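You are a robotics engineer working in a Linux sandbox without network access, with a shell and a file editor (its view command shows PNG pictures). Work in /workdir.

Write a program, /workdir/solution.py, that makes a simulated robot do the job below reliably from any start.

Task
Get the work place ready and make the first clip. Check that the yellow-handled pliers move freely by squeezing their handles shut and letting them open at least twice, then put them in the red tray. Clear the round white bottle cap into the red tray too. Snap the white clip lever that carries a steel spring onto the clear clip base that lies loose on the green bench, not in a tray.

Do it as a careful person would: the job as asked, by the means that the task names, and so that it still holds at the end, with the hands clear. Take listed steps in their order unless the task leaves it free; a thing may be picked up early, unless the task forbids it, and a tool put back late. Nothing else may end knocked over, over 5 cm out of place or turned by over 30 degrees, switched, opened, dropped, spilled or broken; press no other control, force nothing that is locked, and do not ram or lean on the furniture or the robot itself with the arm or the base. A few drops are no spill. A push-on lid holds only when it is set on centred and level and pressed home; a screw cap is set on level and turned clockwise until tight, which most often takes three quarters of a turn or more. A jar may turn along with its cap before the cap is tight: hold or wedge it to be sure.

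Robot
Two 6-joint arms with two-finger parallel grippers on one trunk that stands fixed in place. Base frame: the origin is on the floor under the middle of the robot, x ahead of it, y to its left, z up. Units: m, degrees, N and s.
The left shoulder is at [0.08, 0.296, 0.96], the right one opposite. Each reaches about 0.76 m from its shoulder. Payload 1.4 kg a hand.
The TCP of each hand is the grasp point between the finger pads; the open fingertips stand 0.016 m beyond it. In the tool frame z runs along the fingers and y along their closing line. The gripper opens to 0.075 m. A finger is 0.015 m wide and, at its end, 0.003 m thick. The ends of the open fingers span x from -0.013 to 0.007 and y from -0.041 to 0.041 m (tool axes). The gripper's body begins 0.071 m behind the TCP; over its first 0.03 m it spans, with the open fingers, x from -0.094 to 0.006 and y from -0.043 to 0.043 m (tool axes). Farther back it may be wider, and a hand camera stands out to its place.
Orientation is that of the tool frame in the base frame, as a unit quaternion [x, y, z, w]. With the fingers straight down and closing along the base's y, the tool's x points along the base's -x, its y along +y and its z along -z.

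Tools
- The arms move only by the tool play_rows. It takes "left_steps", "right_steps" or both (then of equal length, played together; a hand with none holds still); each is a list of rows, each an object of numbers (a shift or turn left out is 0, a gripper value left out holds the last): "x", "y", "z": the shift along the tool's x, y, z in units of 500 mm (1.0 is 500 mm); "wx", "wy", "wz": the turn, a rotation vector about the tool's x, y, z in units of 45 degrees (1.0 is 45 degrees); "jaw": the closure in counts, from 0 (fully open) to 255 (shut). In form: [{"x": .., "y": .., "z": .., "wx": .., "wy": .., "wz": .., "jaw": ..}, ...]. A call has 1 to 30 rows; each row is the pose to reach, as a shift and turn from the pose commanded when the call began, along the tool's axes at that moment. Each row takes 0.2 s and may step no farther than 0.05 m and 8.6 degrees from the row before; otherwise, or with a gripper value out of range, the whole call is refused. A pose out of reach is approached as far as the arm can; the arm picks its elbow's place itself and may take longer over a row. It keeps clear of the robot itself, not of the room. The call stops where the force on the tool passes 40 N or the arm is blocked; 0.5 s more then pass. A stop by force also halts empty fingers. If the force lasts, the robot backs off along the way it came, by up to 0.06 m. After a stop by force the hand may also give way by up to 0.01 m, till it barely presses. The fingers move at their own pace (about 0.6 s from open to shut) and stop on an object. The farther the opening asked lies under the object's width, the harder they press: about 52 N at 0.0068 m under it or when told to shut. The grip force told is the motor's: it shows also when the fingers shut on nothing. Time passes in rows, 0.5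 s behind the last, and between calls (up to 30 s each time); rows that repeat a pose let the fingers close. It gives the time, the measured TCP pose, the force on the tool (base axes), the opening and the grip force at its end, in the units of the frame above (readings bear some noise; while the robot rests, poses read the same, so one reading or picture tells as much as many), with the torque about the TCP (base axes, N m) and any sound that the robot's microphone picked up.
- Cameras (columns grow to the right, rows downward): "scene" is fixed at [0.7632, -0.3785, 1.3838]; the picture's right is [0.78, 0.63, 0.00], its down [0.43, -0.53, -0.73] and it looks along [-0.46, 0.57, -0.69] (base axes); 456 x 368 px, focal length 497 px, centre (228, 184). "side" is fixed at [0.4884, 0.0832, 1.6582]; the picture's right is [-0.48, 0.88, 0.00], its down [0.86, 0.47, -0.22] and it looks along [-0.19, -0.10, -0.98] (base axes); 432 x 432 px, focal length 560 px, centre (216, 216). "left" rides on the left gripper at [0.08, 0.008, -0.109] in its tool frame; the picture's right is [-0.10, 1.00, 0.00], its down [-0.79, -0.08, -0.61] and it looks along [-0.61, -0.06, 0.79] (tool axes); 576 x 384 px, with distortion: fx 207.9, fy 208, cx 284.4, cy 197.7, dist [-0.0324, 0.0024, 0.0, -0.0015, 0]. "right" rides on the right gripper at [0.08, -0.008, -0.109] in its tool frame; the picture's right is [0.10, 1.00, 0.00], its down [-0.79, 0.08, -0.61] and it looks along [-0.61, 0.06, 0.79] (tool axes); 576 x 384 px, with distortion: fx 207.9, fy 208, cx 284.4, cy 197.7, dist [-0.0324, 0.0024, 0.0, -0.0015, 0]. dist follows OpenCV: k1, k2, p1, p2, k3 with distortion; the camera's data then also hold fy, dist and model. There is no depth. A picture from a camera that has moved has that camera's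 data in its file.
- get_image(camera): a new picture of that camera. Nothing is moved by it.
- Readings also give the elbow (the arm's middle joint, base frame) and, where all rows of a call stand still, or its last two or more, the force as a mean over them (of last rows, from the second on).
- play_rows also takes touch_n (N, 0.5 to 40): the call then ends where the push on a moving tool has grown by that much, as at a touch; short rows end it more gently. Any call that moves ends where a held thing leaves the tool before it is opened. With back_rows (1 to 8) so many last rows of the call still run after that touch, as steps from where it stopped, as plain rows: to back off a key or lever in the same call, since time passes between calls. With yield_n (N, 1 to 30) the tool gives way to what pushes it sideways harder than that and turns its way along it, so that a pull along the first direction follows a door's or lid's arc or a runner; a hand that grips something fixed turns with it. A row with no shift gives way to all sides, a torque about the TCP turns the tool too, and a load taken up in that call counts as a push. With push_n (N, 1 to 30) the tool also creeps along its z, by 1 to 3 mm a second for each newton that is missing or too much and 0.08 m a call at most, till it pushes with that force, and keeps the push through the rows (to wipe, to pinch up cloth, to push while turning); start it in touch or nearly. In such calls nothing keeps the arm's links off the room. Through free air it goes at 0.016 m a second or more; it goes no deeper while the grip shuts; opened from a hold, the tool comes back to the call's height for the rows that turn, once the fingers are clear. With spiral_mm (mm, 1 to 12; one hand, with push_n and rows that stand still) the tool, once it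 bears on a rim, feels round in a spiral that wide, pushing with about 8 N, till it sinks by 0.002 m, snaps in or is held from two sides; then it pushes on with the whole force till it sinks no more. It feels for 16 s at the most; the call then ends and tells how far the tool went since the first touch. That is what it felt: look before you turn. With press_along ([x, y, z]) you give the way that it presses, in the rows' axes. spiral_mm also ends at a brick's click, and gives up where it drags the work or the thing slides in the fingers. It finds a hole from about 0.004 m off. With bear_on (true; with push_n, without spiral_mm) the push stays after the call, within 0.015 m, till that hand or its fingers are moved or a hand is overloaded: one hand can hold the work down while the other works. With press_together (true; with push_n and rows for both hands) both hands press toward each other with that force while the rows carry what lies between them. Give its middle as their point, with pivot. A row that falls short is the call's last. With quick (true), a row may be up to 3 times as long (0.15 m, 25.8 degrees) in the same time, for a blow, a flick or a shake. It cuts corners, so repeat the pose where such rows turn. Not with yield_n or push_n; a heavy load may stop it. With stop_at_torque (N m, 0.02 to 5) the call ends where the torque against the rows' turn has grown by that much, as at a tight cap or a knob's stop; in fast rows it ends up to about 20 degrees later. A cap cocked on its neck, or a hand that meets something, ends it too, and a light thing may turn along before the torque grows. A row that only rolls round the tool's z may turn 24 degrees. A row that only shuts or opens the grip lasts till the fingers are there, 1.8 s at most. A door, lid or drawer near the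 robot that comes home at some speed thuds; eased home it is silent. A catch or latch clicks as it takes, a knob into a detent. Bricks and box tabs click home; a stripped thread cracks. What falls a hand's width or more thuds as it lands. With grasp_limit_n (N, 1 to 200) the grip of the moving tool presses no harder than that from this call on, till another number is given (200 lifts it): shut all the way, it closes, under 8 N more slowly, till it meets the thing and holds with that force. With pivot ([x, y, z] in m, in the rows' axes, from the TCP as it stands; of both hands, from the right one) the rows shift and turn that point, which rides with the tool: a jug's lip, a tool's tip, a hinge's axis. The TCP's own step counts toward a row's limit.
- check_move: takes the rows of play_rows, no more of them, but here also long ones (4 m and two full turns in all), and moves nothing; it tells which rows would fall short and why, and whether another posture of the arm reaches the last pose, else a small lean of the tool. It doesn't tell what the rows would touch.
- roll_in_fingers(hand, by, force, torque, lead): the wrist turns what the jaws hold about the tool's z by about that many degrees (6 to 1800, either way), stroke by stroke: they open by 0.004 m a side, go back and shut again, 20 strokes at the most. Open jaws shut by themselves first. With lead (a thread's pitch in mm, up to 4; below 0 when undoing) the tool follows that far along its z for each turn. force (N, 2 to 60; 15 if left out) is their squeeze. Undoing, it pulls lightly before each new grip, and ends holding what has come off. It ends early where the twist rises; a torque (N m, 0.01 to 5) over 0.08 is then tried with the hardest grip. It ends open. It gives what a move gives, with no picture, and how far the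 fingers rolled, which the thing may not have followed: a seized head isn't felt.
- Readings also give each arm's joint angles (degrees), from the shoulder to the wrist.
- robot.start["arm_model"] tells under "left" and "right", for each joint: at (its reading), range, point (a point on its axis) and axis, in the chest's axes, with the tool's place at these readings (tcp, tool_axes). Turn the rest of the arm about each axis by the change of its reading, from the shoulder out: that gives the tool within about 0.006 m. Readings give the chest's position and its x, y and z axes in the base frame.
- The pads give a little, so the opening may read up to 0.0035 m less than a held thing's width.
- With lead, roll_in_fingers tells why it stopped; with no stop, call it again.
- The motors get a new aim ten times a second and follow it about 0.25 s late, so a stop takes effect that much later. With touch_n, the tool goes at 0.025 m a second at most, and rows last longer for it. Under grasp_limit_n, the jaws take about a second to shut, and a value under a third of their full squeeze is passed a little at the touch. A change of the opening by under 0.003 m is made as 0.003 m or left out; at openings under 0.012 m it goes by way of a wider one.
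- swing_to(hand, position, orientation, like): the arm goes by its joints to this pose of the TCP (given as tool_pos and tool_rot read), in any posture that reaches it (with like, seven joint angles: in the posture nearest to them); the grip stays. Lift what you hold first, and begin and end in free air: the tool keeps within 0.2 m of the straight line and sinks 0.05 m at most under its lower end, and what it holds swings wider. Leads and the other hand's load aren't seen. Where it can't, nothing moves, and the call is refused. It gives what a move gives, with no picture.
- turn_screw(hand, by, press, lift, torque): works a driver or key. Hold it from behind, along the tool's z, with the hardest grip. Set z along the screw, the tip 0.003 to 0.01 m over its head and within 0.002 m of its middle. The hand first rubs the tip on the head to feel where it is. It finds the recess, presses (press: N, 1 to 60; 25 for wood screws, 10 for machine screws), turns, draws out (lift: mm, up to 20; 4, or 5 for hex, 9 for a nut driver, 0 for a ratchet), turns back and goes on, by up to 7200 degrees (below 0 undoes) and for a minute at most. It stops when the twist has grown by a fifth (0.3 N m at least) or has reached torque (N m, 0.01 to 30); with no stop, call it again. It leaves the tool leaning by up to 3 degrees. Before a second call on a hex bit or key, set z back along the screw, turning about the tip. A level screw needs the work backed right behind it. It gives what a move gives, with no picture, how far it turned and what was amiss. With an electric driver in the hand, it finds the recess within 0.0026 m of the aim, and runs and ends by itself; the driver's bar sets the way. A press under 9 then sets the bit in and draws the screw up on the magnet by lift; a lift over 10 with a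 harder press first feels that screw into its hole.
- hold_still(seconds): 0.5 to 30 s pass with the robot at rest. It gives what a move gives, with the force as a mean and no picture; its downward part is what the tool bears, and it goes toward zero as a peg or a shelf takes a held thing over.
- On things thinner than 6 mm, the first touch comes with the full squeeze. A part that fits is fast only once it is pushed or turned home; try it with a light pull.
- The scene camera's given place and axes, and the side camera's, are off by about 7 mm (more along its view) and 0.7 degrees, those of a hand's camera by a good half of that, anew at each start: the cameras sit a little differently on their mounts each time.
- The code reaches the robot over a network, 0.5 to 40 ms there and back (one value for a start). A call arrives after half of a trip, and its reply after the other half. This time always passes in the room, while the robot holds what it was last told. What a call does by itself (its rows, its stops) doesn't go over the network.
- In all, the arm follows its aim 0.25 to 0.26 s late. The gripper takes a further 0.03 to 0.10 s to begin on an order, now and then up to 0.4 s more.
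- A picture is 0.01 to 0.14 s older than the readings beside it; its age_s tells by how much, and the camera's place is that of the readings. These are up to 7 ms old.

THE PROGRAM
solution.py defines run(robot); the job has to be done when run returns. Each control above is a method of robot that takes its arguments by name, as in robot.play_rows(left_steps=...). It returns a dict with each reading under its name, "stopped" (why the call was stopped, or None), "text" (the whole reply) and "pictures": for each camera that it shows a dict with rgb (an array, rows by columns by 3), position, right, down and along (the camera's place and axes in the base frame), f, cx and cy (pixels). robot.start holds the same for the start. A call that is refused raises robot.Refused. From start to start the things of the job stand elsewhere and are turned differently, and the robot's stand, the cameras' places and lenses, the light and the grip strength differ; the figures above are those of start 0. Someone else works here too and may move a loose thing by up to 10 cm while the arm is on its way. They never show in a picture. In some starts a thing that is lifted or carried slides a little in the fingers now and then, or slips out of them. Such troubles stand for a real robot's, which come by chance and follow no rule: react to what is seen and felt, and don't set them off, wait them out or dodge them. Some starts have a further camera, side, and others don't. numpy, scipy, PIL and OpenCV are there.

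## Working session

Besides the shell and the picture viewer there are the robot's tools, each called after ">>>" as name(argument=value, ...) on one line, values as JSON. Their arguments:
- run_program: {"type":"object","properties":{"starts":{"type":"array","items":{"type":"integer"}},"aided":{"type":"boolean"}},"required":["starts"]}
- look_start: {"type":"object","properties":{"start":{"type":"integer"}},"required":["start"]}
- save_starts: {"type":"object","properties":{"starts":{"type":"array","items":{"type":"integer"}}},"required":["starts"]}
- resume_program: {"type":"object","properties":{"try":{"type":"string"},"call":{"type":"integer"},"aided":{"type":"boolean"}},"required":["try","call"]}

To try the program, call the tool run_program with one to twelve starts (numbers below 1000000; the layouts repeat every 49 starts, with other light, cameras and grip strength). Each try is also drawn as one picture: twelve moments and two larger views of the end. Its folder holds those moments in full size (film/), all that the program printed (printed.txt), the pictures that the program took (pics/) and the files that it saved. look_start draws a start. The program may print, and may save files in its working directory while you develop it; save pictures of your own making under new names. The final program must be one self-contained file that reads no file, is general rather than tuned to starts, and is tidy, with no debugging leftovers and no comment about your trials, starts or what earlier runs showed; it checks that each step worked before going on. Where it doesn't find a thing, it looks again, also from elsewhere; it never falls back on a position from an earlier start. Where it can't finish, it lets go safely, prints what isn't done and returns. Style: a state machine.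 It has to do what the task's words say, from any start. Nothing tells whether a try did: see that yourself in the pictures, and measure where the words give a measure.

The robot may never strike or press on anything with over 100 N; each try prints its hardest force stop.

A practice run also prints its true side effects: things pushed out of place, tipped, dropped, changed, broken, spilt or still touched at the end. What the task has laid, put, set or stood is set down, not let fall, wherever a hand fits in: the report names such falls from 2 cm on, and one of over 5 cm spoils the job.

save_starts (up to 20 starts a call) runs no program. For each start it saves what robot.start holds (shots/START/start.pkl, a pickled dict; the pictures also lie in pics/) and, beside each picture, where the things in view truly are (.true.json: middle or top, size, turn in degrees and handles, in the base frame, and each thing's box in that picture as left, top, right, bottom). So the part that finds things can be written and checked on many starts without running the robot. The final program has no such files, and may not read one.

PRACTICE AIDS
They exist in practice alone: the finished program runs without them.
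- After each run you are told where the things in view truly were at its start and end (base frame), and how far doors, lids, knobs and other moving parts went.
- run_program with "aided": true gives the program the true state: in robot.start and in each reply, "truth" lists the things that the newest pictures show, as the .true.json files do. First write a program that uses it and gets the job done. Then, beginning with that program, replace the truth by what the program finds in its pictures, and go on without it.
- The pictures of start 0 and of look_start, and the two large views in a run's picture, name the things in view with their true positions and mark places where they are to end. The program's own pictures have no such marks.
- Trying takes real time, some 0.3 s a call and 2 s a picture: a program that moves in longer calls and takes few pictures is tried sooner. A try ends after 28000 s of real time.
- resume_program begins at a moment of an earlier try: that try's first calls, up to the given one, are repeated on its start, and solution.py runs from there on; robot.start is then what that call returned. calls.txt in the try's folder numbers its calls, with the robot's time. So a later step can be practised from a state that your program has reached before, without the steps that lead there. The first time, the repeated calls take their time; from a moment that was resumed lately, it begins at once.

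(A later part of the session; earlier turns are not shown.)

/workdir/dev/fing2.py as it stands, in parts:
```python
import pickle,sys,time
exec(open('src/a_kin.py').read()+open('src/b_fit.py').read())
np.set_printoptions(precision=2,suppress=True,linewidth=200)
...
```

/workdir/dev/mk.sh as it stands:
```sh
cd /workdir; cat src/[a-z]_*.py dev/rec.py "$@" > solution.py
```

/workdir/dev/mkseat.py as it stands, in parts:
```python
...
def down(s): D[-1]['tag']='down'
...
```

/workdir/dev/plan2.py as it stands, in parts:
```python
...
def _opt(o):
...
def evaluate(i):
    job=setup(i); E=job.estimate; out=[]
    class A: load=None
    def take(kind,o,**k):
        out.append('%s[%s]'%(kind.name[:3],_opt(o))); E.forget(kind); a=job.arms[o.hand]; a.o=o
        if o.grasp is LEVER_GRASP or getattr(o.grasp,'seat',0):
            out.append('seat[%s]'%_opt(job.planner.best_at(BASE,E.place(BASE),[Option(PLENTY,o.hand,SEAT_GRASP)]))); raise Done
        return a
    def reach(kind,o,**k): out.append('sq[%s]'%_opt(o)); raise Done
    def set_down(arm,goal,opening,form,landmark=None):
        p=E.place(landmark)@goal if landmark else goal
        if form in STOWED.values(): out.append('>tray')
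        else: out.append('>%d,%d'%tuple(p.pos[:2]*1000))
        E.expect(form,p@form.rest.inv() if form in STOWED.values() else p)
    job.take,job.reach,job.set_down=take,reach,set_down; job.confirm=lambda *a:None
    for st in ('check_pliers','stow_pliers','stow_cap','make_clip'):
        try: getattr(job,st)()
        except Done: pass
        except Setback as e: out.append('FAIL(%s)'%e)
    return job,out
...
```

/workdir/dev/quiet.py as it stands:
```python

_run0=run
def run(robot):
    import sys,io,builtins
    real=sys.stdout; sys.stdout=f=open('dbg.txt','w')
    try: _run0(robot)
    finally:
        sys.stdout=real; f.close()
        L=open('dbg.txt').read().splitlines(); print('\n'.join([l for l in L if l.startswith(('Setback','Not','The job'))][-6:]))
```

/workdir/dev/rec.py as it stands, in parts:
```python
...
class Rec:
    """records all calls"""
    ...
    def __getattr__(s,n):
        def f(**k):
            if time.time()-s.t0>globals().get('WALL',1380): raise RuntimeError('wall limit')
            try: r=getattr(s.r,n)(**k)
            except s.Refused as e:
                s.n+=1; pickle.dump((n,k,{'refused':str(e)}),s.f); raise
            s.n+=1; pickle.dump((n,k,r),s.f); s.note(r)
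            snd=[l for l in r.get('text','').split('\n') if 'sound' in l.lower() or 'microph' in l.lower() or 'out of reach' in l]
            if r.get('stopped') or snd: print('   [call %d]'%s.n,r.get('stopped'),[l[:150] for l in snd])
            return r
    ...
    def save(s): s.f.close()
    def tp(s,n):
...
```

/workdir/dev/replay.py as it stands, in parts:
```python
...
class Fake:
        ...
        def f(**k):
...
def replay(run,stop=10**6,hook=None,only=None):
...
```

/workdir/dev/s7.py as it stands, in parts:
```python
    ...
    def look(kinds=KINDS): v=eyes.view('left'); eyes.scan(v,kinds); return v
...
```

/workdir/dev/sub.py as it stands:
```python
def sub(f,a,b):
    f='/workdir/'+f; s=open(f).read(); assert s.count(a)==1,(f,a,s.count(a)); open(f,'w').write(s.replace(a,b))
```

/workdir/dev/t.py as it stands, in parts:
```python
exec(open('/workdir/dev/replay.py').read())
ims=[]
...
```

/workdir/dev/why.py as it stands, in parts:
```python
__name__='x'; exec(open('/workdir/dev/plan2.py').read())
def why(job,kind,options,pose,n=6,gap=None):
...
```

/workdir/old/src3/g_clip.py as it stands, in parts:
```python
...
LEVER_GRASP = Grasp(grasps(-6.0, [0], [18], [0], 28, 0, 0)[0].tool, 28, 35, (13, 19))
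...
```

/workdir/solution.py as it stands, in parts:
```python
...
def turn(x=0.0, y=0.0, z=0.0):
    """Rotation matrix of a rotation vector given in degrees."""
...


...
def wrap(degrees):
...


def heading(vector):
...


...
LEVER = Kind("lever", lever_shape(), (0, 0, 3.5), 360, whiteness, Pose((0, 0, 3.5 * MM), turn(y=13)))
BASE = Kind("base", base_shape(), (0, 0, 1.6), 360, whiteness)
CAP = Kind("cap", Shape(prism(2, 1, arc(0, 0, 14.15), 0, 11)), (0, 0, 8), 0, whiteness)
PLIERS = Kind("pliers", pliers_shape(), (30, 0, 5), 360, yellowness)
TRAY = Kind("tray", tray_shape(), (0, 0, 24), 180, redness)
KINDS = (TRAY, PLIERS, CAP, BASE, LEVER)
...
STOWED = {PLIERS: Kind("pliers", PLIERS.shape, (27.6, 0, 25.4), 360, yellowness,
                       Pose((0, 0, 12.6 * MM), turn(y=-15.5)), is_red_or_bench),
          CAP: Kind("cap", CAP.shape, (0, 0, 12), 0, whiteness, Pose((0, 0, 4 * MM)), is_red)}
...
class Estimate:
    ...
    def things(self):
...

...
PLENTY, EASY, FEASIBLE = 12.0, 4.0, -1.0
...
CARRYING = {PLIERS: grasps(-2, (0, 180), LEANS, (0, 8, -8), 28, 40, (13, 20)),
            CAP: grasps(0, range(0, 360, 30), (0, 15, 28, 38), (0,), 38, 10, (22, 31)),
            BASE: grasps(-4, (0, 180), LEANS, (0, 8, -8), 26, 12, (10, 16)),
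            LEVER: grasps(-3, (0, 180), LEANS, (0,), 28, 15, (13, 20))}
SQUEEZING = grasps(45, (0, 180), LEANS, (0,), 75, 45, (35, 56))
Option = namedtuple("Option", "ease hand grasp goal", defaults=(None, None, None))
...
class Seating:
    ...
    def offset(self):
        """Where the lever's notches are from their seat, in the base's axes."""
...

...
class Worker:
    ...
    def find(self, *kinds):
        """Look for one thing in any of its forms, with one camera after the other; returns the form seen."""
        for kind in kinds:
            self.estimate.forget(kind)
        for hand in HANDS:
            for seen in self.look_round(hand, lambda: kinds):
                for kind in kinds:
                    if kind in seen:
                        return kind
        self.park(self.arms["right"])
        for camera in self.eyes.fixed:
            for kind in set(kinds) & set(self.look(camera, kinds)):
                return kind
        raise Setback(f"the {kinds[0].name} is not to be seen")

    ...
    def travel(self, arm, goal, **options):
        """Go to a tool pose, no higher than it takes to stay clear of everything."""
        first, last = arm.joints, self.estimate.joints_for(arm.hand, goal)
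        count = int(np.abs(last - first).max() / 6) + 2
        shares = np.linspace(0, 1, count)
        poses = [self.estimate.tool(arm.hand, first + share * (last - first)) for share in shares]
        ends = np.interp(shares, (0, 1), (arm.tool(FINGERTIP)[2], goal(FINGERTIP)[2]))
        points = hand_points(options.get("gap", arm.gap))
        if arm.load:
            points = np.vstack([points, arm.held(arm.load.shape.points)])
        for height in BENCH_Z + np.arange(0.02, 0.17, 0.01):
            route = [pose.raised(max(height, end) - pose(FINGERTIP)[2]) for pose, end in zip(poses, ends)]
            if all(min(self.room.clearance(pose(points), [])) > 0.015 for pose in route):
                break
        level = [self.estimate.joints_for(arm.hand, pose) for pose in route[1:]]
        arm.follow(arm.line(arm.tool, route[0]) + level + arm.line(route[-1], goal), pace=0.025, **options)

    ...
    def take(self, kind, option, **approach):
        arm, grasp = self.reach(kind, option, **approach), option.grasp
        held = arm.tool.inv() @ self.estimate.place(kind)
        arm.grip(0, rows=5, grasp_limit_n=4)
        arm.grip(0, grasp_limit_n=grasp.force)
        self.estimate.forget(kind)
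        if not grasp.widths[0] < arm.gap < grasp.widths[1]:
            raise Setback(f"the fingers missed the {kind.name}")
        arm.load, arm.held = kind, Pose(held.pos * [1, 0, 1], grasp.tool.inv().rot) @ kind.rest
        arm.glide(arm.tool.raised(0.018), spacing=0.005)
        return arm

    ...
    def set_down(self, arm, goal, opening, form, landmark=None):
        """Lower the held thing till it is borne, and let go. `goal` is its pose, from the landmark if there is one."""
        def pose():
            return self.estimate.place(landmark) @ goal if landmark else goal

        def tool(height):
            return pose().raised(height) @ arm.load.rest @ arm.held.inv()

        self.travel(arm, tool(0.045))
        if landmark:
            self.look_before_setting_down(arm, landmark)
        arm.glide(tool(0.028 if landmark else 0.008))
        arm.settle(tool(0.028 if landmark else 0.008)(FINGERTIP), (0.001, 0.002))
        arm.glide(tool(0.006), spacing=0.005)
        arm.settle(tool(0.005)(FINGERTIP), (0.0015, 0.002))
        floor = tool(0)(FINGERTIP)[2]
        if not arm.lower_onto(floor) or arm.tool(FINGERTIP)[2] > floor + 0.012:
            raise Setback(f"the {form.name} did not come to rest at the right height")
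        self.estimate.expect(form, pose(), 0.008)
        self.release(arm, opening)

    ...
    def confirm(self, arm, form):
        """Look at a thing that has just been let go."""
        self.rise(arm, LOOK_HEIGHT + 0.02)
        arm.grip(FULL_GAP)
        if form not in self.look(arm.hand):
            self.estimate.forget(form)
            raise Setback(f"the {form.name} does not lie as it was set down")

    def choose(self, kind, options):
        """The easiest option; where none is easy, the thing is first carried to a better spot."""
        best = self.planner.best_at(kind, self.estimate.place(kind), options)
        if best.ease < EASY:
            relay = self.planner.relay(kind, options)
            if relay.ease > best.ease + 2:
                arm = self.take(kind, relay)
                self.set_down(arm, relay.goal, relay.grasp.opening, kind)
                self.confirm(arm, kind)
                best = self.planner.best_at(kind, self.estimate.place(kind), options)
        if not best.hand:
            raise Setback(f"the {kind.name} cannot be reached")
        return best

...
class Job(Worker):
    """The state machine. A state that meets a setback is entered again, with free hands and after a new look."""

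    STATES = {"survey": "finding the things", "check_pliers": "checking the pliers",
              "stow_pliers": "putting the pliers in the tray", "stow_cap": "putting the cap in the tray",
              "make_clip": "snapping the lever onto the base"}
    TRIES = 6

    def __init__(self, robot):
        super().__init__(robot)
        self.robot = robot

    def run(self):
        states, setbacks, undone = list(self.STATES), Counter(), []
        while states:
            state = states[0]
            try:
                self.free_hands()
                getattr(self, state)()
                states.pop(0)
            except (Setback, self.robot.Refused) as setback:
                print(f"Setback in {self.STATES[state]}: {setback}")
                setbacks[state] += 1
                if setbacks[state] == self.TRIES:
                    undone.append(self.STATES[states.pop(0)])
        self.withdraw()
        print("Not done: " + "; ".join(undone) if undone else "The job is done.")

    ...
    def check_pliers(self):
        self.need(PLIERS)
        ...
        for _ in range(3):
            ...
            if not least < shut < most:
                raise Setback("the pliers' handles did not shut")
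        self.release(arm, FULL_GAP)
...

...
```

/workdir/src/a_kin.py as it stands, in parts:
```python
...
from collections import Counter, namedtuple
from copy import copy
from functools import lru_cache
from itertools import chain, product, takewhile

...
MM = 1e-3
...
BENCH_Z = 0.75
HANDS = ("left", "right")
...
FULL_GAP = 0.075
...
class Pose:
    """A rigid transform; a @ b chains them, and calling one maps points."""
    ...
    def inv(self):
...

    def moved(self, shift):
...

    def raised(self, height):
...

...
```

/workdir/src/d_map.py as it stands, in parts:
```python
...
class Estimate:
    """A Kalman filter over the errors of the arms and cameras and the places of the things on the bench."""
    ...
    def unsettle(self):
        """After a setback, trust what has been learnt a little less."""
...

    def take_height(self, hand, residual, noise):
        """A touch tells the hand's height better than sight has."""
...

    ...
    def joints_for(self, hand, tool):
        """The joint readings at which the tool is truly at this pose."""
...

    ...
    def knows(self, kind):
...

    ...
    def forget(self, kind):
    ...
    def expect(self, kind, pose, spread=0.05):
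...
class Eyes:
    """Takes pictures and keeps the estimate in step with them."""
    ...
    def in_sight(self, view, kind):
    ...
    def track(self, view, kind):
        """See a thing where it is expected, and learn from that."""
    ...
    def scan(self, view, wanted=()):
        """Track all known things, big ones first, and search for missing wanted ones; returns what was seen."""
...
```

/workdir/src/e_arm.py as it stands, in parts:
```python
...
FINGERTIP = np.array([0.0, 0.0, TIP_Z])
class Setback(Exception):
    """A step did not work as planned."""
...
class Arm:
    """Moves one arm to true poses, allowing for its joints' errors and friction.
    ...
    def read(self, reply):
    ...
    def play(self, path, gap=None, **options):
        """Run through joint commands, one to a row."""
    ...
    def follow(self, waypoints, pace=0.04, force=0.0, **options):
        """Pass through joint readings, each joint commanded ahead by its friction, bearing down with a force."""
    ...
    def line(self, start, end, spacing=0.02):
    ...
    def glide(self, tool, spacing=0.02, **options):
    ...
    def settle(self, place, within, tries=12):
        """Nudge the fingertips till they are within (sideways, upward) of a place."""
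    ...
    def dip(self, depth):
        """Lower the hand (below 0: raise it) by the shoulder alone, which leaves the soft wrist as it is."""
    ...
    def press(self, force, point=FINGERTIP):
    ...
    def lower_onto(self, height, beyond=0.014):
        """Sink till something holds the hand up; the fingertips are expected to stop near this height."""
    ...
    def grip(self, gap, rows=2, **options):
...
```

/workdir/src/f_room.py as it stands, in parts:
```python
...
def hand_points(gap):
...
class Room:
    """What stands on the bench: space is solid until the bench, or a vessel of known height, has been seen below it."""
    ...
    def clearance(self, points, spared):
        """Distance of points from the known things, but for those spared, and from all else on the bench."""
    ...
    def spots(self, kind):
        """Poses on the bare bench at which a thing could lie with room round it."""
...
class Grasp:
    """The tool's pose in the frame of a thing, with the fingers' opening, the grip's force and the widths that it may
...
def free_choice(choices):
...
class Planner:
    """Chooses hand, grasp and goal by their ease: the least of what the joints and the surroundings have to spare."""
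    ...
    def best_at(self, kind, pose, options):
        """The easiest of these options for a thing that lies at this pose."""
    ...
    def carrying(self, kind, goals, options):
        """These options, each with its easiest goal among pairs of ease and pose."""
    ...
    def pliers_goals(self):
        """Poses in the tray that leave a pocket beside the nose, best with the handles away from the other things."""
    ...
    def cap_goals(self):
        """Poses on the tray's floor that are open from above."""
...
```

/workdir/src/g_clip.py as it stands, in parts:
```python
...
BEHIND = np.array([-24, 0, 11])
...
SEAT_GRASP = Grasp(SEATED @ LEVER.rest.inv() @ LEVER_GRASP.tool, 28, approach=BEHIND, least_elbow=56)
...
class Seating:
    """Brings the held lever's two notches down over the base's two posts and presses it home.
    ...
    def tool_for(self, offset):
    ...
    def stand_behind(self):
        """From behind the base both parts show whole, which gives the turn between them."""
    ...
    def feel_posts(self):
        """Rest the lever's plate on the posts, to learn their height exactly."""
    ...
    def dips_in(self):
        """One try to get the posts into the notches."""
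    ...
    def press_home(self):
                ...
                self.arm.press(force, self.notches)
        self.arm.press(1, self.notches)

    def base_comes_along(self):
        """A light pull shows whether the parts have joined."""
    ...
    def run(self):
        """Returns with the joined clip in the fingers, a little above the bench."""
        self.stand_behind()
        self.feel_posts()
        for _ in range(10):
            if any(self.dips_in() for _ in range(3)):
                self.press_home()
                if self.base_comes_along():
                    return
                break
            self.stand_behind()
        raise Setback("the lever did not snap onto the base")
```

```bash
cd /workdir; cat > src/h_job.py <<'E'

# ---------------------------------------------------------------- the skills

PARKED = np.array([0, -10, 80, 75, 0, 0.0])
LOOKOUTS = np.array([[-32, 33, 80, 57, 0, -25.0], [-20, 33, 85, 60, 0, 70.0]])
MIRROR = {"left": np.ones(6), "right": np.array([-1, 1, 1, 1, -1, -1.0])}
LOOK_HEIGHT = 0.09


class Worker:
    """Looks round, takes things and sets them down. One arm works while the other is parked."""

    def __init__(self, robot):
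        self.estimate = Estimate()
        self.arms = {hand: Arm(hand, robot, self.estimate) for hand in HANDS}
        self.eyes = Eyes(robot, self.estimate, self.arms)
        self.room = self.planner = None

    def rise(self, arm, height=0.14):
        arm.glide(arm.tool.raised(max(0.0, BENCH_Z + height - arm.tool(FINGERTIP)[2])))

    def park(self, arm):
        if np.abs(arm.joints - PARKED).max() > 3:
            self.rise(arm)
            arm.follow([PARKED])

    def use(self, hand):
        for other in HANDS:
            if other != hand:
                self.park(self.arms[other])
        return self.arms[hand]

    def fixed_views(self):
        return (self.eyes.view(camera) for camera in self.eyes.fixed)

    def hand_views(self):
        """Pictures from high up, from two places for each empty hand."""
        for hand in () if any(arm.load for arm in self.arms.values()) else HANDS:
            arm = self.use(hand)
            self.rise(arm)
            for joints in LOOKOUTS:
                arm.follow([joints * MIRROR[hand]], gap=FULL_GAP)
                yield self.eyes.view(hand)

    def parked_views(self):
        for arm in self.arms.values():
            self.park(arm)
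        yield from self.fixed_views()

    def find(self, *kinds):
        """Look for one thing in any of its forms, with one camera after the other; returns the form seen."""
        for kind in kinds:
            self.estimate.forget(kind)
        for view in chain(self.hand_views(), self.parked_views()):
            seen = self.eyes.scan(view, kinds)
            for kind in kinds:
                if kind in seen:
                    return kind
        raise Setback(f"no camera shows the {kinds[0].name}")

    def need(self, *kinds):
        for kind in kinds:
            if not self.estimate.knows(kind):
                self.find(kind)

    def lose(self, kind):
        self.estimate.forget(kind)
        raise Setback(f"the place of the {kind.name} has changed")

    def travel(self, arm, goal, **options):
        """Go to a tool pose, no higher than it takes to stay clear of everything."""
        first, last = arm.joints, self.estimate.joints_for(arm.hand, goal)
        count = int(np.abs(last - first).max() / 6) + 2
        shares = np.linspace(0, 1, count)
        poses = [self.estimate.tool(arm.hand, first + share * (last - first)) for share in shares]
        ends = np.interp(shares, (0, 1), (arm.tool(FINGERTIP)[2], goal(FINGERTIP)[2]))
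        points = hand_points(options.get("gap", arm.gap))
        if arm.load:
            points = np.vstack([points, arm.held(arm.load.shape.points)])
        for height in BENCH_Z + np.arange(0.02, 0.17, 0.01):
            route = [pose.raised(max(height, end) - pose(FINGERTIP)[2]) for pose, end in zip(poses, ends)]
            if all(min(self.room.clearance(pose(points), [])) > 0.012 for pose in route):
                break
        level = [self.estimate.joints_for(arm.hand, pose) for pose in route[1:]]
        arm.follow(arm.line(arm.tool, route[0]) + level + arm.line(route[-1], goal), pace=0.025, **options)

    def reach(self, kind, option):
        """Bring the fingers down to a thing, looking at it on the way, and feel for the height."""
        arm, grasp, planned = self.use(option.hand), option.grasp, self.estimate.place(kind)

        def tool(height):
            place = self.estimate.place(kind)
            return (place if kind.period else Pose(place.pos, planned.rot)).raised(height) @ grasp.tool

        self.travel(arm, tool(LOOK_HEIGHT), gap=FULL_GAP)
        if kind not in self.eyes.scan(self.eyes.view(arm.hand)):
            self.lose(kind)
        for height in (0.04, 0.016):
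            arm.glide(tool(height), gap=grasp.opening)
            view = self.eyes.view(arm.hand)
            if kind not in self.eyes.scan(view) and self.eyes.in_sight(view, kind):
                self.lose(kind)
        arm.settle(tool(0.014)(FINGERTIP), (0.001, 0.002))
        floor = tool(-grasp.rise)(FINGERTIP)[2]
        if not arm.lower_onto(floor) or arm.tool(FINGERTIP)[2] > floor + 0.008:
            raise Setback(f"the fingers did not get down to the {kind.name}")
        self.estimate.take_height(arm.hand, lambda: arm.tool(FINGERTIP)[2:] - floor + 0.9 * MM, 0.4 * MM)
        arm.dip(-grasp.rise - 0.001)
        for _ in range(2):
            view = self.eyes.view(arm.hand)
            if not self.eyes.track(view, kind) and self.eyes.in_sight(view, kind):
                self.lose(kind)
            arm.settle(tool(0)(FINGERTIP), (0.8 * MM, 0.5 * MM))
        return arm

    def take(self, kind, option):
        arm, grasp = self.reach(kind, option), option.grasp
        held = arm.tool.inv() @ self.estimate.place(kind)
        arm.grip(0, rows=5, grasp_limit_n=4)
        arm.grip(0, grasp_limit_n=grasp.force)
        self.estimate.forget(kind)
        if not grasp.widths[0] < arm.gap < grasp.widths[1]:
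            raise Setback(f"the fingers missed the {kind.name}")
        arm.load, arm.held = kind, Pose(held.pos * [1, 0, 1], grasp.tool.inv().rot) @ kind.rest
        arm.glide(arm.tool.raised(0.018), spacing=0.005)
        return arm

    def release(self, arm, opening):
        arm.play([arm.joints])
        arm.load = None
        arm.grip(opening, rows=3)
        arm.glide(arm.tool.raised(0.045), spacing=0.008)

    def set_down(self, arm, goal, opening, form, landmark=None):
        """Lower the held thing till it is borne, and let go. `goal` is its pose, from the landmark if there is one."""
        def pose():
            return self.estimate.place(landmark) @ goal if landmark else goal

        def tool(height):
            return pose().raised(height) @ form.rest @ arm.held.inv()

        self.travel(arm, tool(0.045))
        if landmark:
            if not set(self.eyes.scan(self.eyes.view(arm.hand))) & {landmark, *STOWED.values()}:
                self.lose(landmark)
            arm.glide(tool(0.028))
            arm.settle(tool(0.028)(FINGERTIP), (0.001, 0.002))
        arm.glide(tool(0.007), spacing=0.005)
        arm.settle(tool(0.006)(FINGERTIP), (0.0015, 0.002), tries=5)
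        floor = tool(0)(FINGERTIP)[2]
        if not arm.lower_onto(floor) or arm.tool(FINGERTIP)[2] > floor + 0.012:
            raise Setback(f"the {form.name} did not come to rest at the right height")
        self.estimate.expect(form, pose(), 0.008)
        self.release(arm, opening)

    def confirm(self, arm, form):
        """Look at a thing that has just been let go."""
        self.rise(arm, LOOK_HEIGHT + 0.02)
        arm.grip(FULL_GAP)
        if form not in self.eyes.scan(self.eyes.view(arm.hand), [form]):
            self.lose(form)

    def carry(self, kind, option, form, landmark=None):
        goal = self.estimate.place(landmark).inv() @ option.goal if landmark else option.goal
        arm = self.take(kind, option)
        self.set_down(arm, goal @ kind.rest @ form.rest.inv(), option.grasp.letting_go, form, landmark)
        self.confirm(arm, form)

    def slide(self, kind, option):
        """Draw a thing along the bench under the shut fingertips."""
        shift = option.goal.pos - self.estimate.place(kind).pos
        arm = self.reach(kind, option)
        start = arm.tool.raised(-option.grasp.rise)
        self.estimate.expect(kind, option.goal, 0.015)
        arm.follow(arm.line(start, start, 0.01), force=option.grasp.force)
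        arm.follow(arm.line(start, start.moved(shift), 0.008), force=option.grasp.force)
        self.release(arm, 0.0)
        self.confirm(arm, kind)

    def choose(self, kind, options):
        """The easiest option; where none is easy, the thing is first brought to a better spot."""
        for move in range(3):
            best = self.planner.best_at(kind, self.estimate.place(kind), options)
            if best.ease >= EASY or move == 2:
                break
            to_beat, ceiling = best.ease + 2 * bool(best.hand), max([option.ease for option in options] + [FEASIBLE])
            relay = self.planner.relay(kind, options)
            slide = self.planner.slide(kind) if relay.ease < min(EASY, ceiling) else Option(FEASIBLE)
            if min(slide.ease, ceiling) > max(to_beat, relay.ease + 2 * bool(relay.hand)):
                self.slide(kind, slide)
            elif relay.ease > to_beat:
                self.carry(kind, relay, kind)
            else:
                break
        if not best.hand:
            raise Setback(f"the {kind.name} cannot be reached")
        return best

    def put_aside(self, arm):
        """Set what the hand holds down on the nearest free spot of the bench."""
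        kind, grasp = arm.load, Grasp(arm.load.rest @ arm.held.inv(), arm.gap / MM + 12)
        below = arm.tool(arm.held.pos)
        goals = [(PLENTY - 50 * np.hypot(*(spot.pos - below)[:2]), spot) for _, spot in self.room.spots(kind)]
        for option in self.planner.carrying(kind, goals, [Option(PLENTY, arm.hand, grasp)]):
            return self.set_down(arm, option.goal, grasp.letting_go, kind)
        self.let_go(arm)

    def let_go(self, arm):
        """Lower what the hand holds onto whatever is under it."""
        arm.lower_onto(BENCH_Z + 0.04, beyond=0.055)
        self.release(arm, arm.gap + 0.008)

    def free_hands(self):
        """Set down what a hand still holds, open it and lift it clear."""
        for arm in self.arms.values():
            for kind in (TRAY, BASE):
                if arm.load and arm.load is not kind and not self.estimate.knows(kind):
                    self.rise(arm, 0.045)
                    any(kind in self.eyes.scan(self.eyes.view(name), [kind]) for name in [arm.hand, *self.eyes.fixed])
            if arm.load:
                self.put_aside(arm)
            elif arm.tool(FINGERTIP)[2] < BENCH_Z + 0.04:
                self.release(arm, min(arm.gap + 0.01, FULL_GAP))


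# ---------------------------------------------------------------- the job

class State(Enum):
    SURVEY = "finding the things"
    CHECK_PLIERS = "checking the pliers"
    STOW_PLIERS = "putting the pliers in the tray"
    STOW_CAP = "putting the cap in the tray"
    MAKE_CLIP = "snapping the lever onto the base"
    WITHDRAW = "taking the hands away"
    END = "end"


class Job(Worker):
    """The state machine. A state that meets a setback is entered again, with free hands and after a new look."""

    TRIES = 7

    def __init__(self, robot):
        super().__init__(robot)
        self.robot, self.snapped = robot, False
        self.machine = {  # state: its action, the next state, and the next state when it has to be given up
            State.SURVEY: (self.survey, State.CHECK_PLIERS, State.WITHDRAW),
            State.CHECK_PLIERS: (self.check_pliers, State.STOW_PLIERS, State.STOW_PLIERS),
            State.STOW_PLIERS: (lambda: self.stow(PLIERS), State.STOW_CAP, State.STOW_CAP),
            State.STOW_CAP: (lambda: self.stow(CAP), State.MAKE_CLIP, State.MAKE_CLIP),
            State.MAKE_CLIP: (self.make_clip, State.WITHDRAW, State.WITHDRAW),
            State.WITHDRAW: (self.withdraw, State.END, State.END)}

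    def run(self):
        state, setbacks, done = State.SURVEY, Counter(), set()
        while state is not State.END:
            action, following, instead = self.machine[state]
            try:
                if state is not State.WITHDRAW or not setbacks[state]:
                    self.free_hands()
                action()
                done.add(state)
                state = following
            except (Setback, self.robot.Refused) as setback:
                print(f"Setback in {state.value}: {setback}")
                self.estimate.unsettle()
                setbacks[state] += 1
                if setbacks[state] == self.TRIES:
                    state = instead
        undone = [state.value for state in self.machine if state not in done]
        print("Not done: " + "; ".join(undone) if undone else "The job is done.")

    def survey(self):
        views = []
        for view in chain(self.fixed_views(), self.hand_views()):
            self.eyes.scan(view, [kind for kind in KINDS if not self.estimate.knows(kind)])
            views.append(view)
        self.room = Room(self.estimate, views)
        self.planner = Planner(self.estimate, self.room)

    def check_pliers(self):
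        self.need(PLIERS)
        option = self.choose(PLIERS, free_choice(SQUEEZING))
        arm, (least, most) = self.reach(PLIERS, option), option.grasp.widths
        for _ in range(3):
            shut = arm.grip(0, rows=7, grasp_limit_n=option.grasp.force)
            arm.grip(FULL_GAP, rows=4)
            if not least < shut < most:
                raise Setback("the pliers' handles did not shut")
        self.release(arm, FULL_GAP)
        self.estimate.expect(PLIERS, self.estimate.place(PLIERS), 0.008)
        self.confirm(arm, PLIERS)

    def stow(self, kind):
        stowed = STOWED[kind]
        self.need(TRAY)
        if not self.estimate.knows(kind) and self.find(kind, stowed) is stowed:
            return
        goals = self.planner.pliers_goals() if kind is PLIERS else self.planner.cap_goals()
        option = self.choose(kind, self.planner.carrying(kind, goals, free_choice(CARRYING[kind])))
        self.carry(kind, option, stowed, landmark=TRAY)

    def make_clip(self):
        if self.snapped:
            return
        self.need(LEVER, BASE)
        option = self.choose(LEVER, free_choice([LEVER_GRASP]))
        self.choose(BASE, [Option(PLENTY, option.hand, SEAT_GRASP)])
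        arm = self.take(LEVER, option)
        seating = Seating(arm, self.eyes)
        self.travel(arm, seating.tool_for(BEHIND).raised(0.01))
        self.snapped = seating.run()
        floor = arm.tool(FINGERTIP)[2]
        if not seating.base_comes_along():
            self.snapped = False
            raise Setback("the lever did not snap onto the base")
        arm.lower_onto(floor)
        self.release(arm, option.grasp.letting_go)

    def withdraw(self):
        for arm in self.arms.values():
            if arm.load:
                self.let_go(arm)
            self.park(arm)


def run(robot):
    Job(robot).run()
E
cat > dev/t2.py <<'E'
exec(open('/workdir/dev/sub.py').read())
sub('src/a_kin.py','from copy import copy\n','from copy import copy\nfrom enum import Enum\n')
sub('src/g_clip.py','''        """Returns with the joined clip in the fingers, a little above the bench."""
        self.stand_behind()
        self.feel_posts()
        for _ in range(10):
            if any(self.dips_in() for _ in range(3)):
                self.press_home()
                if self.base_comes_along():
                    return
                break
            self.stand_behind()
        raise Setback("the lever did not snap onto the base")''','''        """Returns whether the snap was heard."""
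        for turn_count in range(10):
            self.stand_behind()
            if turn_count == 0:
                self.feel_posts()
            if any(self.dips_in() for _ in range(3)):
                return self.press_home()
        raise Setback("the posts did not enter the lever's notches")''')
sub('src/g_clip.py','''        self.arm.press(1, self.notches)
''','''        self.arm.press(1, self.notches)
        return "snap" in self.arm.heard
''')
sub('src/g_clip.py','''        for turn_count in range(10):
            self.stand_behind()
            if turn_count == 0:''','''        for attempt in range(10):
            self.stand_behind()
            if attempt == 0:''')
s=open('/workdir/dev/plan2.py').read()
s=s.replace("E.expect(form,p@form.rest.inv() if form in STOWED.values() else p)","E.expect(form,p)")
s=s.replace("job.take,job.reach","job.slide=lambda k,o:(out.append('SLIDE %s[%s]>%d,%d'%(k.name,_opt(o),*o.goal.pos[:2]*1000)),E.expect(k,o.goal))\n    job.take,job.reach")
s=s.replace("""for st in ('check_pliers','stow_pliers','stow_cap','make_clip'):
        try: getattr(job,st)()""","""for st in list(State)[1:5]:
        try: job.machine[st][0]()""")
open('/workdir/dev/plan2.py','w').write(s)
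E
python3 dev/t2.py; (python3 dev/plan2.py $(seq 0 24) > dev/p1.txt 2>&1 &  python3 dev/plan2.py $(seq 25 48) > dev/p2.txt 2>&1; wait); cat dev/p1.txt dev/p2.txt | sed 's/ b0\]/]/g; s/ f0 l18//; s/ f0 l5//; s/>tray//g'
```

```text
0 sq[l 11.9 f0 l10] pli[r 8.9 f180 l20 b-8]  cap[l 8.0 f0 l24]  bas[l 11.1 f0 l20] >449,100 lev[l 9.9] seat[l 12.0] 17s
1 sq[l 11.9 f0 l10] pli[r 10.7 f0 l30]  cap[r 5.0 f-160 l36]  bas[l 9.5 f0 l10 b-8] >474,125 lev[l 9.9] seat[l 12.0] 22s
2 sq[l 11.9 f180 l10] pli[r 9.8 f180 l10]  cap[r 10.3 f0 l36] >574,-100 cap[r 11.0 f20 l24]  bas[l 11.0 f0 l20] >400,0 lev[l 9.9] seat[l 12.0] 24s
3 sq[l 11.9 f0 l10] pli[r 10.2 f0 l38]  cap[r 6.9 f-100 l36]  lev[l 9.9] seat[l 8.8] 11s
4 sq[l 11.9 f0 l10] pli[r 10.7 f0 l30]  cap[l 10.5 f-140 l24] >500,25 cap[r 11.0 f0 l24]  SLIDE base[l 9.7 f0 l-0 b45]>542,5 bas[r 10.5 f180 l30] >425,50 lev[l 9.9] seat[l 12.0] 16s
5 sq[r 11.9 f0 l10] pli[r 8.1 f180 l10 b-8]  cap[r 3.7 f-20 l36]  bas[l 10.9 f0 l-10] >375,150 lev[l 9.9] seat[l 12.0] 12s
6 sq[r 11.9 f0 l10] pli[r 10.2 f0 l38]  cap[r 10.0 f-120 l36] >550,-100 cap[r 11.0 f160 l24]  bas[r 10.7 f180 l30] >400,25 lev[l 9.9] seat[l 12.0] 14s
7 sq[l 11.9 f180 l10] pli[r 11.4 f180 l-0]  cap[l 6.2 f-160 l36] >574,25 cap[r 6.5 f-40 l36]  lev[l 9.9] seat[l 6.0] 13s
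8 sq[l 11.9 f0 l10] pli[r 11.3 f0 l20]  cap[r 5.6 f-140 l24]  SLIDE base[l 10.5 f-60 l-0 b25]>469,102 bas[l 11.5 f0 l10] >425,100 lev[l 9.9] seat[l 12.0] 16s
9 sq[l 11.9 f0 l10] pli[r 11.5 f180 l-0]  cap[r 5.3 f140 l36]  bas[r 10.7 f0 l30] >425,50 lev[l 9.9] seat[l 12.0] 14s
10 sq[l 11.9 f0 l10] pli[r 11.5 f180 l-0]  cap[r 6.9 f-60 l36]  bas[l 11.1 f180 l20] >425,50 lev[l 9.9] seat[l 12.0] 14s
11 sq[l 11.9 f180 l10] pli[r 11.4 f180 l-0]  cap[r 6.7 f80 l36]  lev[l 9.9] seat[l 11.3] 16s
12 sq[l 5.8 f180 l38] pli[r 11.5 f180 l-0]  cap[r 7.5 f0 l24]  bas[l 11.5 f0 l10] >400,25 lev[l 9.9] seat[l 12.0] 10s
13 sq[l 11.3 f180 l20] pli[r 10.2 f0 l38]  cap[r 7.3 f-160 l36]  bas[l 6.0 f180 l10 b-8] >449,100 lev[l 9.9] seat[l 12.0] 11s
14 sq[l 11.9 f0 l10] pli[l 9.5 f0 l10 b8]  cap[r 5.5 f-160 l24]  lev[l 10.7 f0 l30] >550,174 bas[l 10.2 f0 l38] >425,50 lev[l 11.4] seat[l 12.0] 20s
15 sq[l 11.9 f180 l10] pli[r 11.5 f180 l-0]  cap[r 4.7 f140 l24]  bas[r 10.3 f0 l20] >400,0 lev[l 9.9] seat[l 12.0] 23s
16 sq[l 11.9 f0 l10] pli[r 7.6 f180 l20 b-8]  cap[r 0.8 f180 l36]  SLIDE base[r 9.7 f30 l-0 b-45]>501,67 bas[l 11.3 f180 l20] >449,100 lev[l 9.9] seat[l 12.0] 10s
17 sq[l 11.9 f0 l10] pli[r 11.3 f0 l20]  cap[r 8.1 f-20 l24]  lev[l 9.9] seat[l 11.6] 16s
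18 sq[l 11.9 f0 l10] pli[r 11.5 f180 l-0]  cap[l 10.3 f-100 l36] >524,-25 cap[r 11.0 f0 l24]  bas[l 10.9 f180 l-10] >349,125 lev[l 4.3] seat[l 12.0] 18s
19 sq[l 11.9 f180 l10] pli[l 5.9 f180 l30]  SLIDE cap[l 9.7 f90 l-0 b45]>590,16 cap[r 5.5 f-120 l36]  bas[l 10.2 f180 l38] >449,100 lev[l 9.9] seat[l 12.0] 7s
20 sq[l 11.9 f180 l10] pli[r 10.7 f0 l30]  cap[r 6.9 f0 l36]  lev[l 9.9] seat[l 6.4] 11s
21 sq[l 11.9 f0 l10] pli[r 11.5 f180 l-0]  cap[r 7.8 f20 l36]  bas[r 10.6 f0 l20] >400,0 lev[l 9.9] seat[l 12.0] 13s
22 sq[r 11.3 f180 l20] pli[r 7.2 f180 l30 b-7]  cap[r 3.7 f-60 l36]  lev[l 9.9] seat[l 5.2] 8s
23 sq[r 9.9 f180 l38] pli[r 9.5 f180 l10 b8]  cap[r 4.4 f120 l36]  bas[l 11.9 f180 l10] >375,100 lev[l 9.9] seat[l 12.0] 6s
24 sq[r 11.9 f0 l10] pli[r 9.8 f0 l38]  cap[r 6.5 f-80 l36]  bas[l 11.3 f0 l20] >425,174 lev[l 9.9] seat[l 12.0] 10s
25 sq[l 11.9 f0 l10] pli[r 10.7 f0 l30]  cap[r 8.5 f100 l36]  bas[l 10.6 f0 l30] >449,100 lev[l 9.9] seat[l 12.0] 13s
26 sq[r 11.9 f0 l10] pli[r 11.3 f0 l20]  cap[r 7.8 f-140 l36] >600,-150 cap[r 8.3 f160 l24]  bas[l 10.6 f180 l30] >400,0 lev[l 9.9] seat[l 12.0] 25s
27 sq[l 11.9 f180 l10] pli[r 8.9 f180 l20 b-8]  cap[r 2.5 f20 l36]  bas[l 11.3 f0 l20] >400,125 lev[l 9.9] seat[l 12.0] 11s
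28 sq[r 11.9 f180 l10] pli[r 7.2 f180 l30 b-7]  cap[r 1.1 f0 l36]  bas[l 10.7 f0 l30] >400,150 lev[l 9.9] seat[l 12.0] 10s
29 sq[r 11.9 f0 l10] pli[r 6.7 f0 l38 b6]  cap[r 8.5 f0 l36]  bas[l 8.9 f180 l20 b8] >425,50 lev[l 9.9] seat[l 12.0] 6s
30 sq[l 11.9 f0 l10] pli[r 11.5 f180 l-0]  SLIDE cap[r 9.7 f-150 l-0 b-45]>569,-15 cap[r 6.9 f120 l36]  bas[l 9.5 f0 l10 b8] >400,150 lev[l 9.9] seat[l 12.0] 17s
31 sq[l 11.9 f0 l10] pli[r 8.9 f0 l38]  SLIDE cap[r 9.5 f-60 l20 b42]>586,-2 cap[r 6.1 f0 l36]  bas[l 10.7 f0 l30] >449,100 lev[l 6.9] seat[l 12.0] 9s
32 sq[r 11.9 f180 l10] pli[r 9.8 f180 l10]  cap[r 5.5 f120 l36]  lev[l 9.9] seat[l 9.9] 6s
33 sq[l 11.3 f180 l20] pli[l 8.3 f180 l20 b-8]  cap[r 6.9 f-120 l36]  bas[l 10.9 f180 l-10] >349,125 lev[l 9.9] seat[l 12.0] 7s
34 sq[l 11.9 f0 l10] pli[r 9.8 f180 l10]  cap[r 5.7 f0 l36]  bas[r 10.2 f0 l38] >449,100 lev[l 9.9] seat[l 12.0] 8s
35 pli[l 11.8 f0 l10] >455,25 sq[l 11.9 f0 l10] pli[r 11.3 f0 l20]  cap[l 5.5 f-140 l36]  lev[l 9.9] seat[l 12.0] 21s
36 sq[l 11.9 f0 l10] pli[r 11.5 f180 l-0]  cap[l 6.1 f-160 l24]  bas[l 11.7 f180 l10] >425,75 lev[l 9.9] seat[l 12.0] 23s
37 sq[r 11.9 f180 l10] pli[r 11.5 f180 l-0]  cap[r 4.3 f160 l36]  bas[l 11.3 f0 l10] >425,50 lev[l 9.9] seat[l 12.0] 15s
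38 sq[l 11.9 f180 l10] pli[r 11.5 f180 l-0]  cap[r 9.2 f100 l24]  bas[l 8.9 f0 l20 b8] >425,50 lev[l 9.9] seat[l 12.0] 20s
39 sq[r 11.9 f180 l10] pli[r 9.8 f180 l10]  cap[l 5.1 f60 l24] >474,0 cap[r 6.2 f140 l12]  bas[l 11.5 f180 l-0] >400,100 lev[l 9.9] seat[l 12.0] 11s
40 sq[r 11.9 f0 l10] pli[r 7.8 f0 l38 b-6]  cap[r 6.5 f140 l36]  bas[r 11.0 f180 l10] >400,0 lev[l 9.9] seat[l 12.0] 8s
41 sq[l 11.9 f0 l10] pli[r 11.3 f0 l20]  cap[r 5.9 f0 l24]  bas[l 11.2 f180 l20] >425,50 lev[l 9.9] seat[l 12.0] 16s
42 sq[l 11.9 f0 l10] pli[r 11.3 f0 l20]  cap[r 11.0 f0 l24]  bas[r 10.7 f0 l30] >425,50 lev[l 9.9] seat[l 12.0] 22s
43 sq[r 11.9 f0 l10] pli[r 8.6 f0 l10 b-8]  cap[r 5.0 f100 l24]  bas[r 11.0 f180 l20] >400,25 lev[l 9.9] seat[l 12.0] 11s
44 sq[l 11.9 f180 l10] pli[r 11.3 f0 l20]  cap[l 7.2 f0 l36]  lev[l 10.7 f0 l30] >524,125 bas[r 8.8 f0 l38] >449,100 lev[l 11.4] seat[l 12.0] 20s
45 sq[l 11.9 f0 l10] pli[r 8.5 f0 l-0 b-8]  SLIDE cap[r 9.7 f60 l-0 b-45]>594,-26 cap[r 10.3 f-20 l36] >550,-50 cap[r 11.0 f20 l24]  bas[l 6.8 f0 l-0 b8] >425,75 lev[l 9.9] seat[l 12.0] 14s
46 sq[l 11.9 f180 l10] pli[r 11.3 f0 l20]  cap[r 6.7 f-60 l36]  bas[l 11.3 f0 l20] >400,125 lev[l 9.9] seat[l 12.0] 18s
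47 sq[l 11.9 f180 l10] pli[r 9.6 f0 l38]  cap[r 6.5 f100 l36]  bas[l 10.9 f0 l20] >425,75 lev[l 9.9] seat[l 12.0] 10s
48 sq[l 11.9 f0 l10] pli[r 11.3 f0 l20]  cap[r 7.5 f0 l24]  bas[r 10.8 f180 l20] >400,0 lev[l 9.9] seat[l 12.0] 13s
```

```bash
cd /workdir; cat > dev/dbg.py <<'E'

import time as _time
def _wrap(cls,name,after):
    old=getattr(cls,name)
    def new(self,*a,**k):
        t=_time.process_time(); r=old(self,*a,**k); after(self,r,_time.process_time()-t,*a,**k); return r
    setattr(cls,name,new)
RB=[None]
def P(*a): print('[%d]'%RB[0].n,*a,flush=True)
def _tp(n):
    try: return RB[0].tp(n)
    except KeyError: return np.zeros(3),0,0
def _opt(o):
    if not o.hand: return 'none'
    r=o.grasp.tool.rot; return '%s ease %.1f face %.0f lean %.0f bank %.0f'%(o.hand,o.ease,heading(r[:,0]),np.degrees(np.arcsin(-r[2,0])),np.degrees(np.arcsin(r[2,1])))+(' goal %s %.0f'%((o.goal.pos[:2]*1000).round(),o.goal.yaw) if o.goal else '')
def _err(E,k):
    p,y,t=_tp(k.name); e=E.place(k); c=e({'pliers':[.0165,-.011,0]}.get(k.name,[0,0,0]))*1000
    return '%s %s %.0f'%(k.name,(c-p)[:2].round(),wrap(e.yaw-y) if k.period==360 else 0)
_wrap(Job,'survey',lambda s,r,t:P('survey %.0fs'%t,[_err(s.estimate,k) for k in s.estimate.things()]))
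_wrap(Planner,'relay',lambda s,r,t,k,o:P('relay %.1fs'%t,k.name,_opt(r)))
_wrap(Planner,'slide',lambda s,r,t,k:P('slide %.1fs'%t,k.name,_opt(r)))
_wrap(Worker,'choose',lambda s,r,t,k,o:P('choose',k.name,_opt(r)))
_wrap(Worker,'find',lambda s,r,t,*k:P('found',_err(s.estimate,r),r in KINDS))
_wrap(Worker,'reach',lambda s,r,t,k,o:P('reached',k.name,'miss',((s.estimate.place(k)@o.grasp.tool).pos-r.tool.pos)*-1000 if k.period else '','q',r.joints.round()))
_wrap(Worker,'take',lambda s,r,t,k,o,**kw:P('took',k.name,'gap %.1f'%(r.gap*1000),'held',r.held.pos*1000))
_wrap(Worker,'confirm',lambda s,r,t,a,k:P('confirmed',_err(s.estimate,k),'true z,tilt',_tp(k.name)[0][2],_tp(k.name)[2]))
def _tr():
    (a,ya,ta),(b,yb,tb)=_tp('lever'),_tp('base'); return 'T %s %d %d|%d'%(((a-b)@turn(z=yb)+[2.8,0,-1]).round(),wrap(ya-yb),ta,tb)
_wrap(Seating,'stand_behind',lambda s,r,t:P('behind gap %.1f'%(s.arm.gap*1000),'held',s.arm.held.pos*1000,'q',s.arm.joints.round(),_tr()))
_wrap(Seating,'line_up',lambda s,r,t,aim,h,w:P('  lined aim',aim*1000,'at',s.offset()*1000))
_rp=Seating.rests_on_posts
def _l(s):
    s.z0=s.offset()[2]*1000; _rp(s)
Seating.rests_on_posts=_l
_wrap(Odds,'missed_at',lambda s,r,t,l:P('  missed at',l*1000,'z %.1f'%RB[0].seat.z0,_tr()))
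_wrap(Seating,'__init__',lambda s,r,t,*a:setattr(RB[0],'seat',s))
_wrap(Seating,'feel_posts',lambda s,r,t:P('  felt at z %.1f'%s.z0))
_wrap(Seating,'dips_in',lambda s,r,t:r and P('  IN',s.offset()*1000))
_bf=Seating.base_end_from
def _b(s,p):
    s.last=r=_bf(s,p); return r
Seating.base_end_from=_b
_wrap(Seating,'base_comes_along',lambda s,r,t:P('pull',r,None if s.last is None else s.last*1000,_tr(),'base z',_tp('base')[0][2]))
_press=Arm.press
def _p(a,f,pt=FINGERTIP):
    _press(a,f,pt); P('    press',f,'z %.1f'%((a.tool(pt)[2]-.754)*1000),'Fz',a.force[2],'gap %.1f'%(a.gap*1000),a.heard[-20:])
Arm.press=_p
def run(robot):
    RB[0]=rb=Rec(robot)
    try:
        job=Job(rb)
        for st in globals().get('SKIP',()): job.machine[st]=(lambda:None,)+job.machine[st][1:]
        job.run()
    finally: rb.save()
_wrap(Worker,'set_down',lambda s,r,t,a,g,o,f,*k:P('set down',f.name))
_wrap(Arm,'lower_onto',lambda s,r,t,h,**k:P('  lowered',r,'%.1f above, Fz %.1f'%((s.tool(FINGERTIP)[2]-h)*1000,s.force[2])))
E
sed -i "s/exec(open('\/workdir\/dev\/dbg.py').read().split('def _err')\[0\].split(\"def _tp\")\[0\]+/exec(/" dev/plan2.py
sed -i "s/globals().get('WALL',1380)/globals().get('WALL',2700)/" dev/rec.py
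sh dev/mk.sh dev/dbg.py dev/quiet.py; python3 -c "
import ast;ast.parse(open('solution.py').read())"; python3 -m pyflakes solution.py 2>/dev/null | head; cat > dev/t3.py <<'E'
exec(open('/workdir/dev/replay.py').read())
job=replay('037_start7',60)
E
python3 dev/t3.py
```

```text
stopped: other camera 19
```

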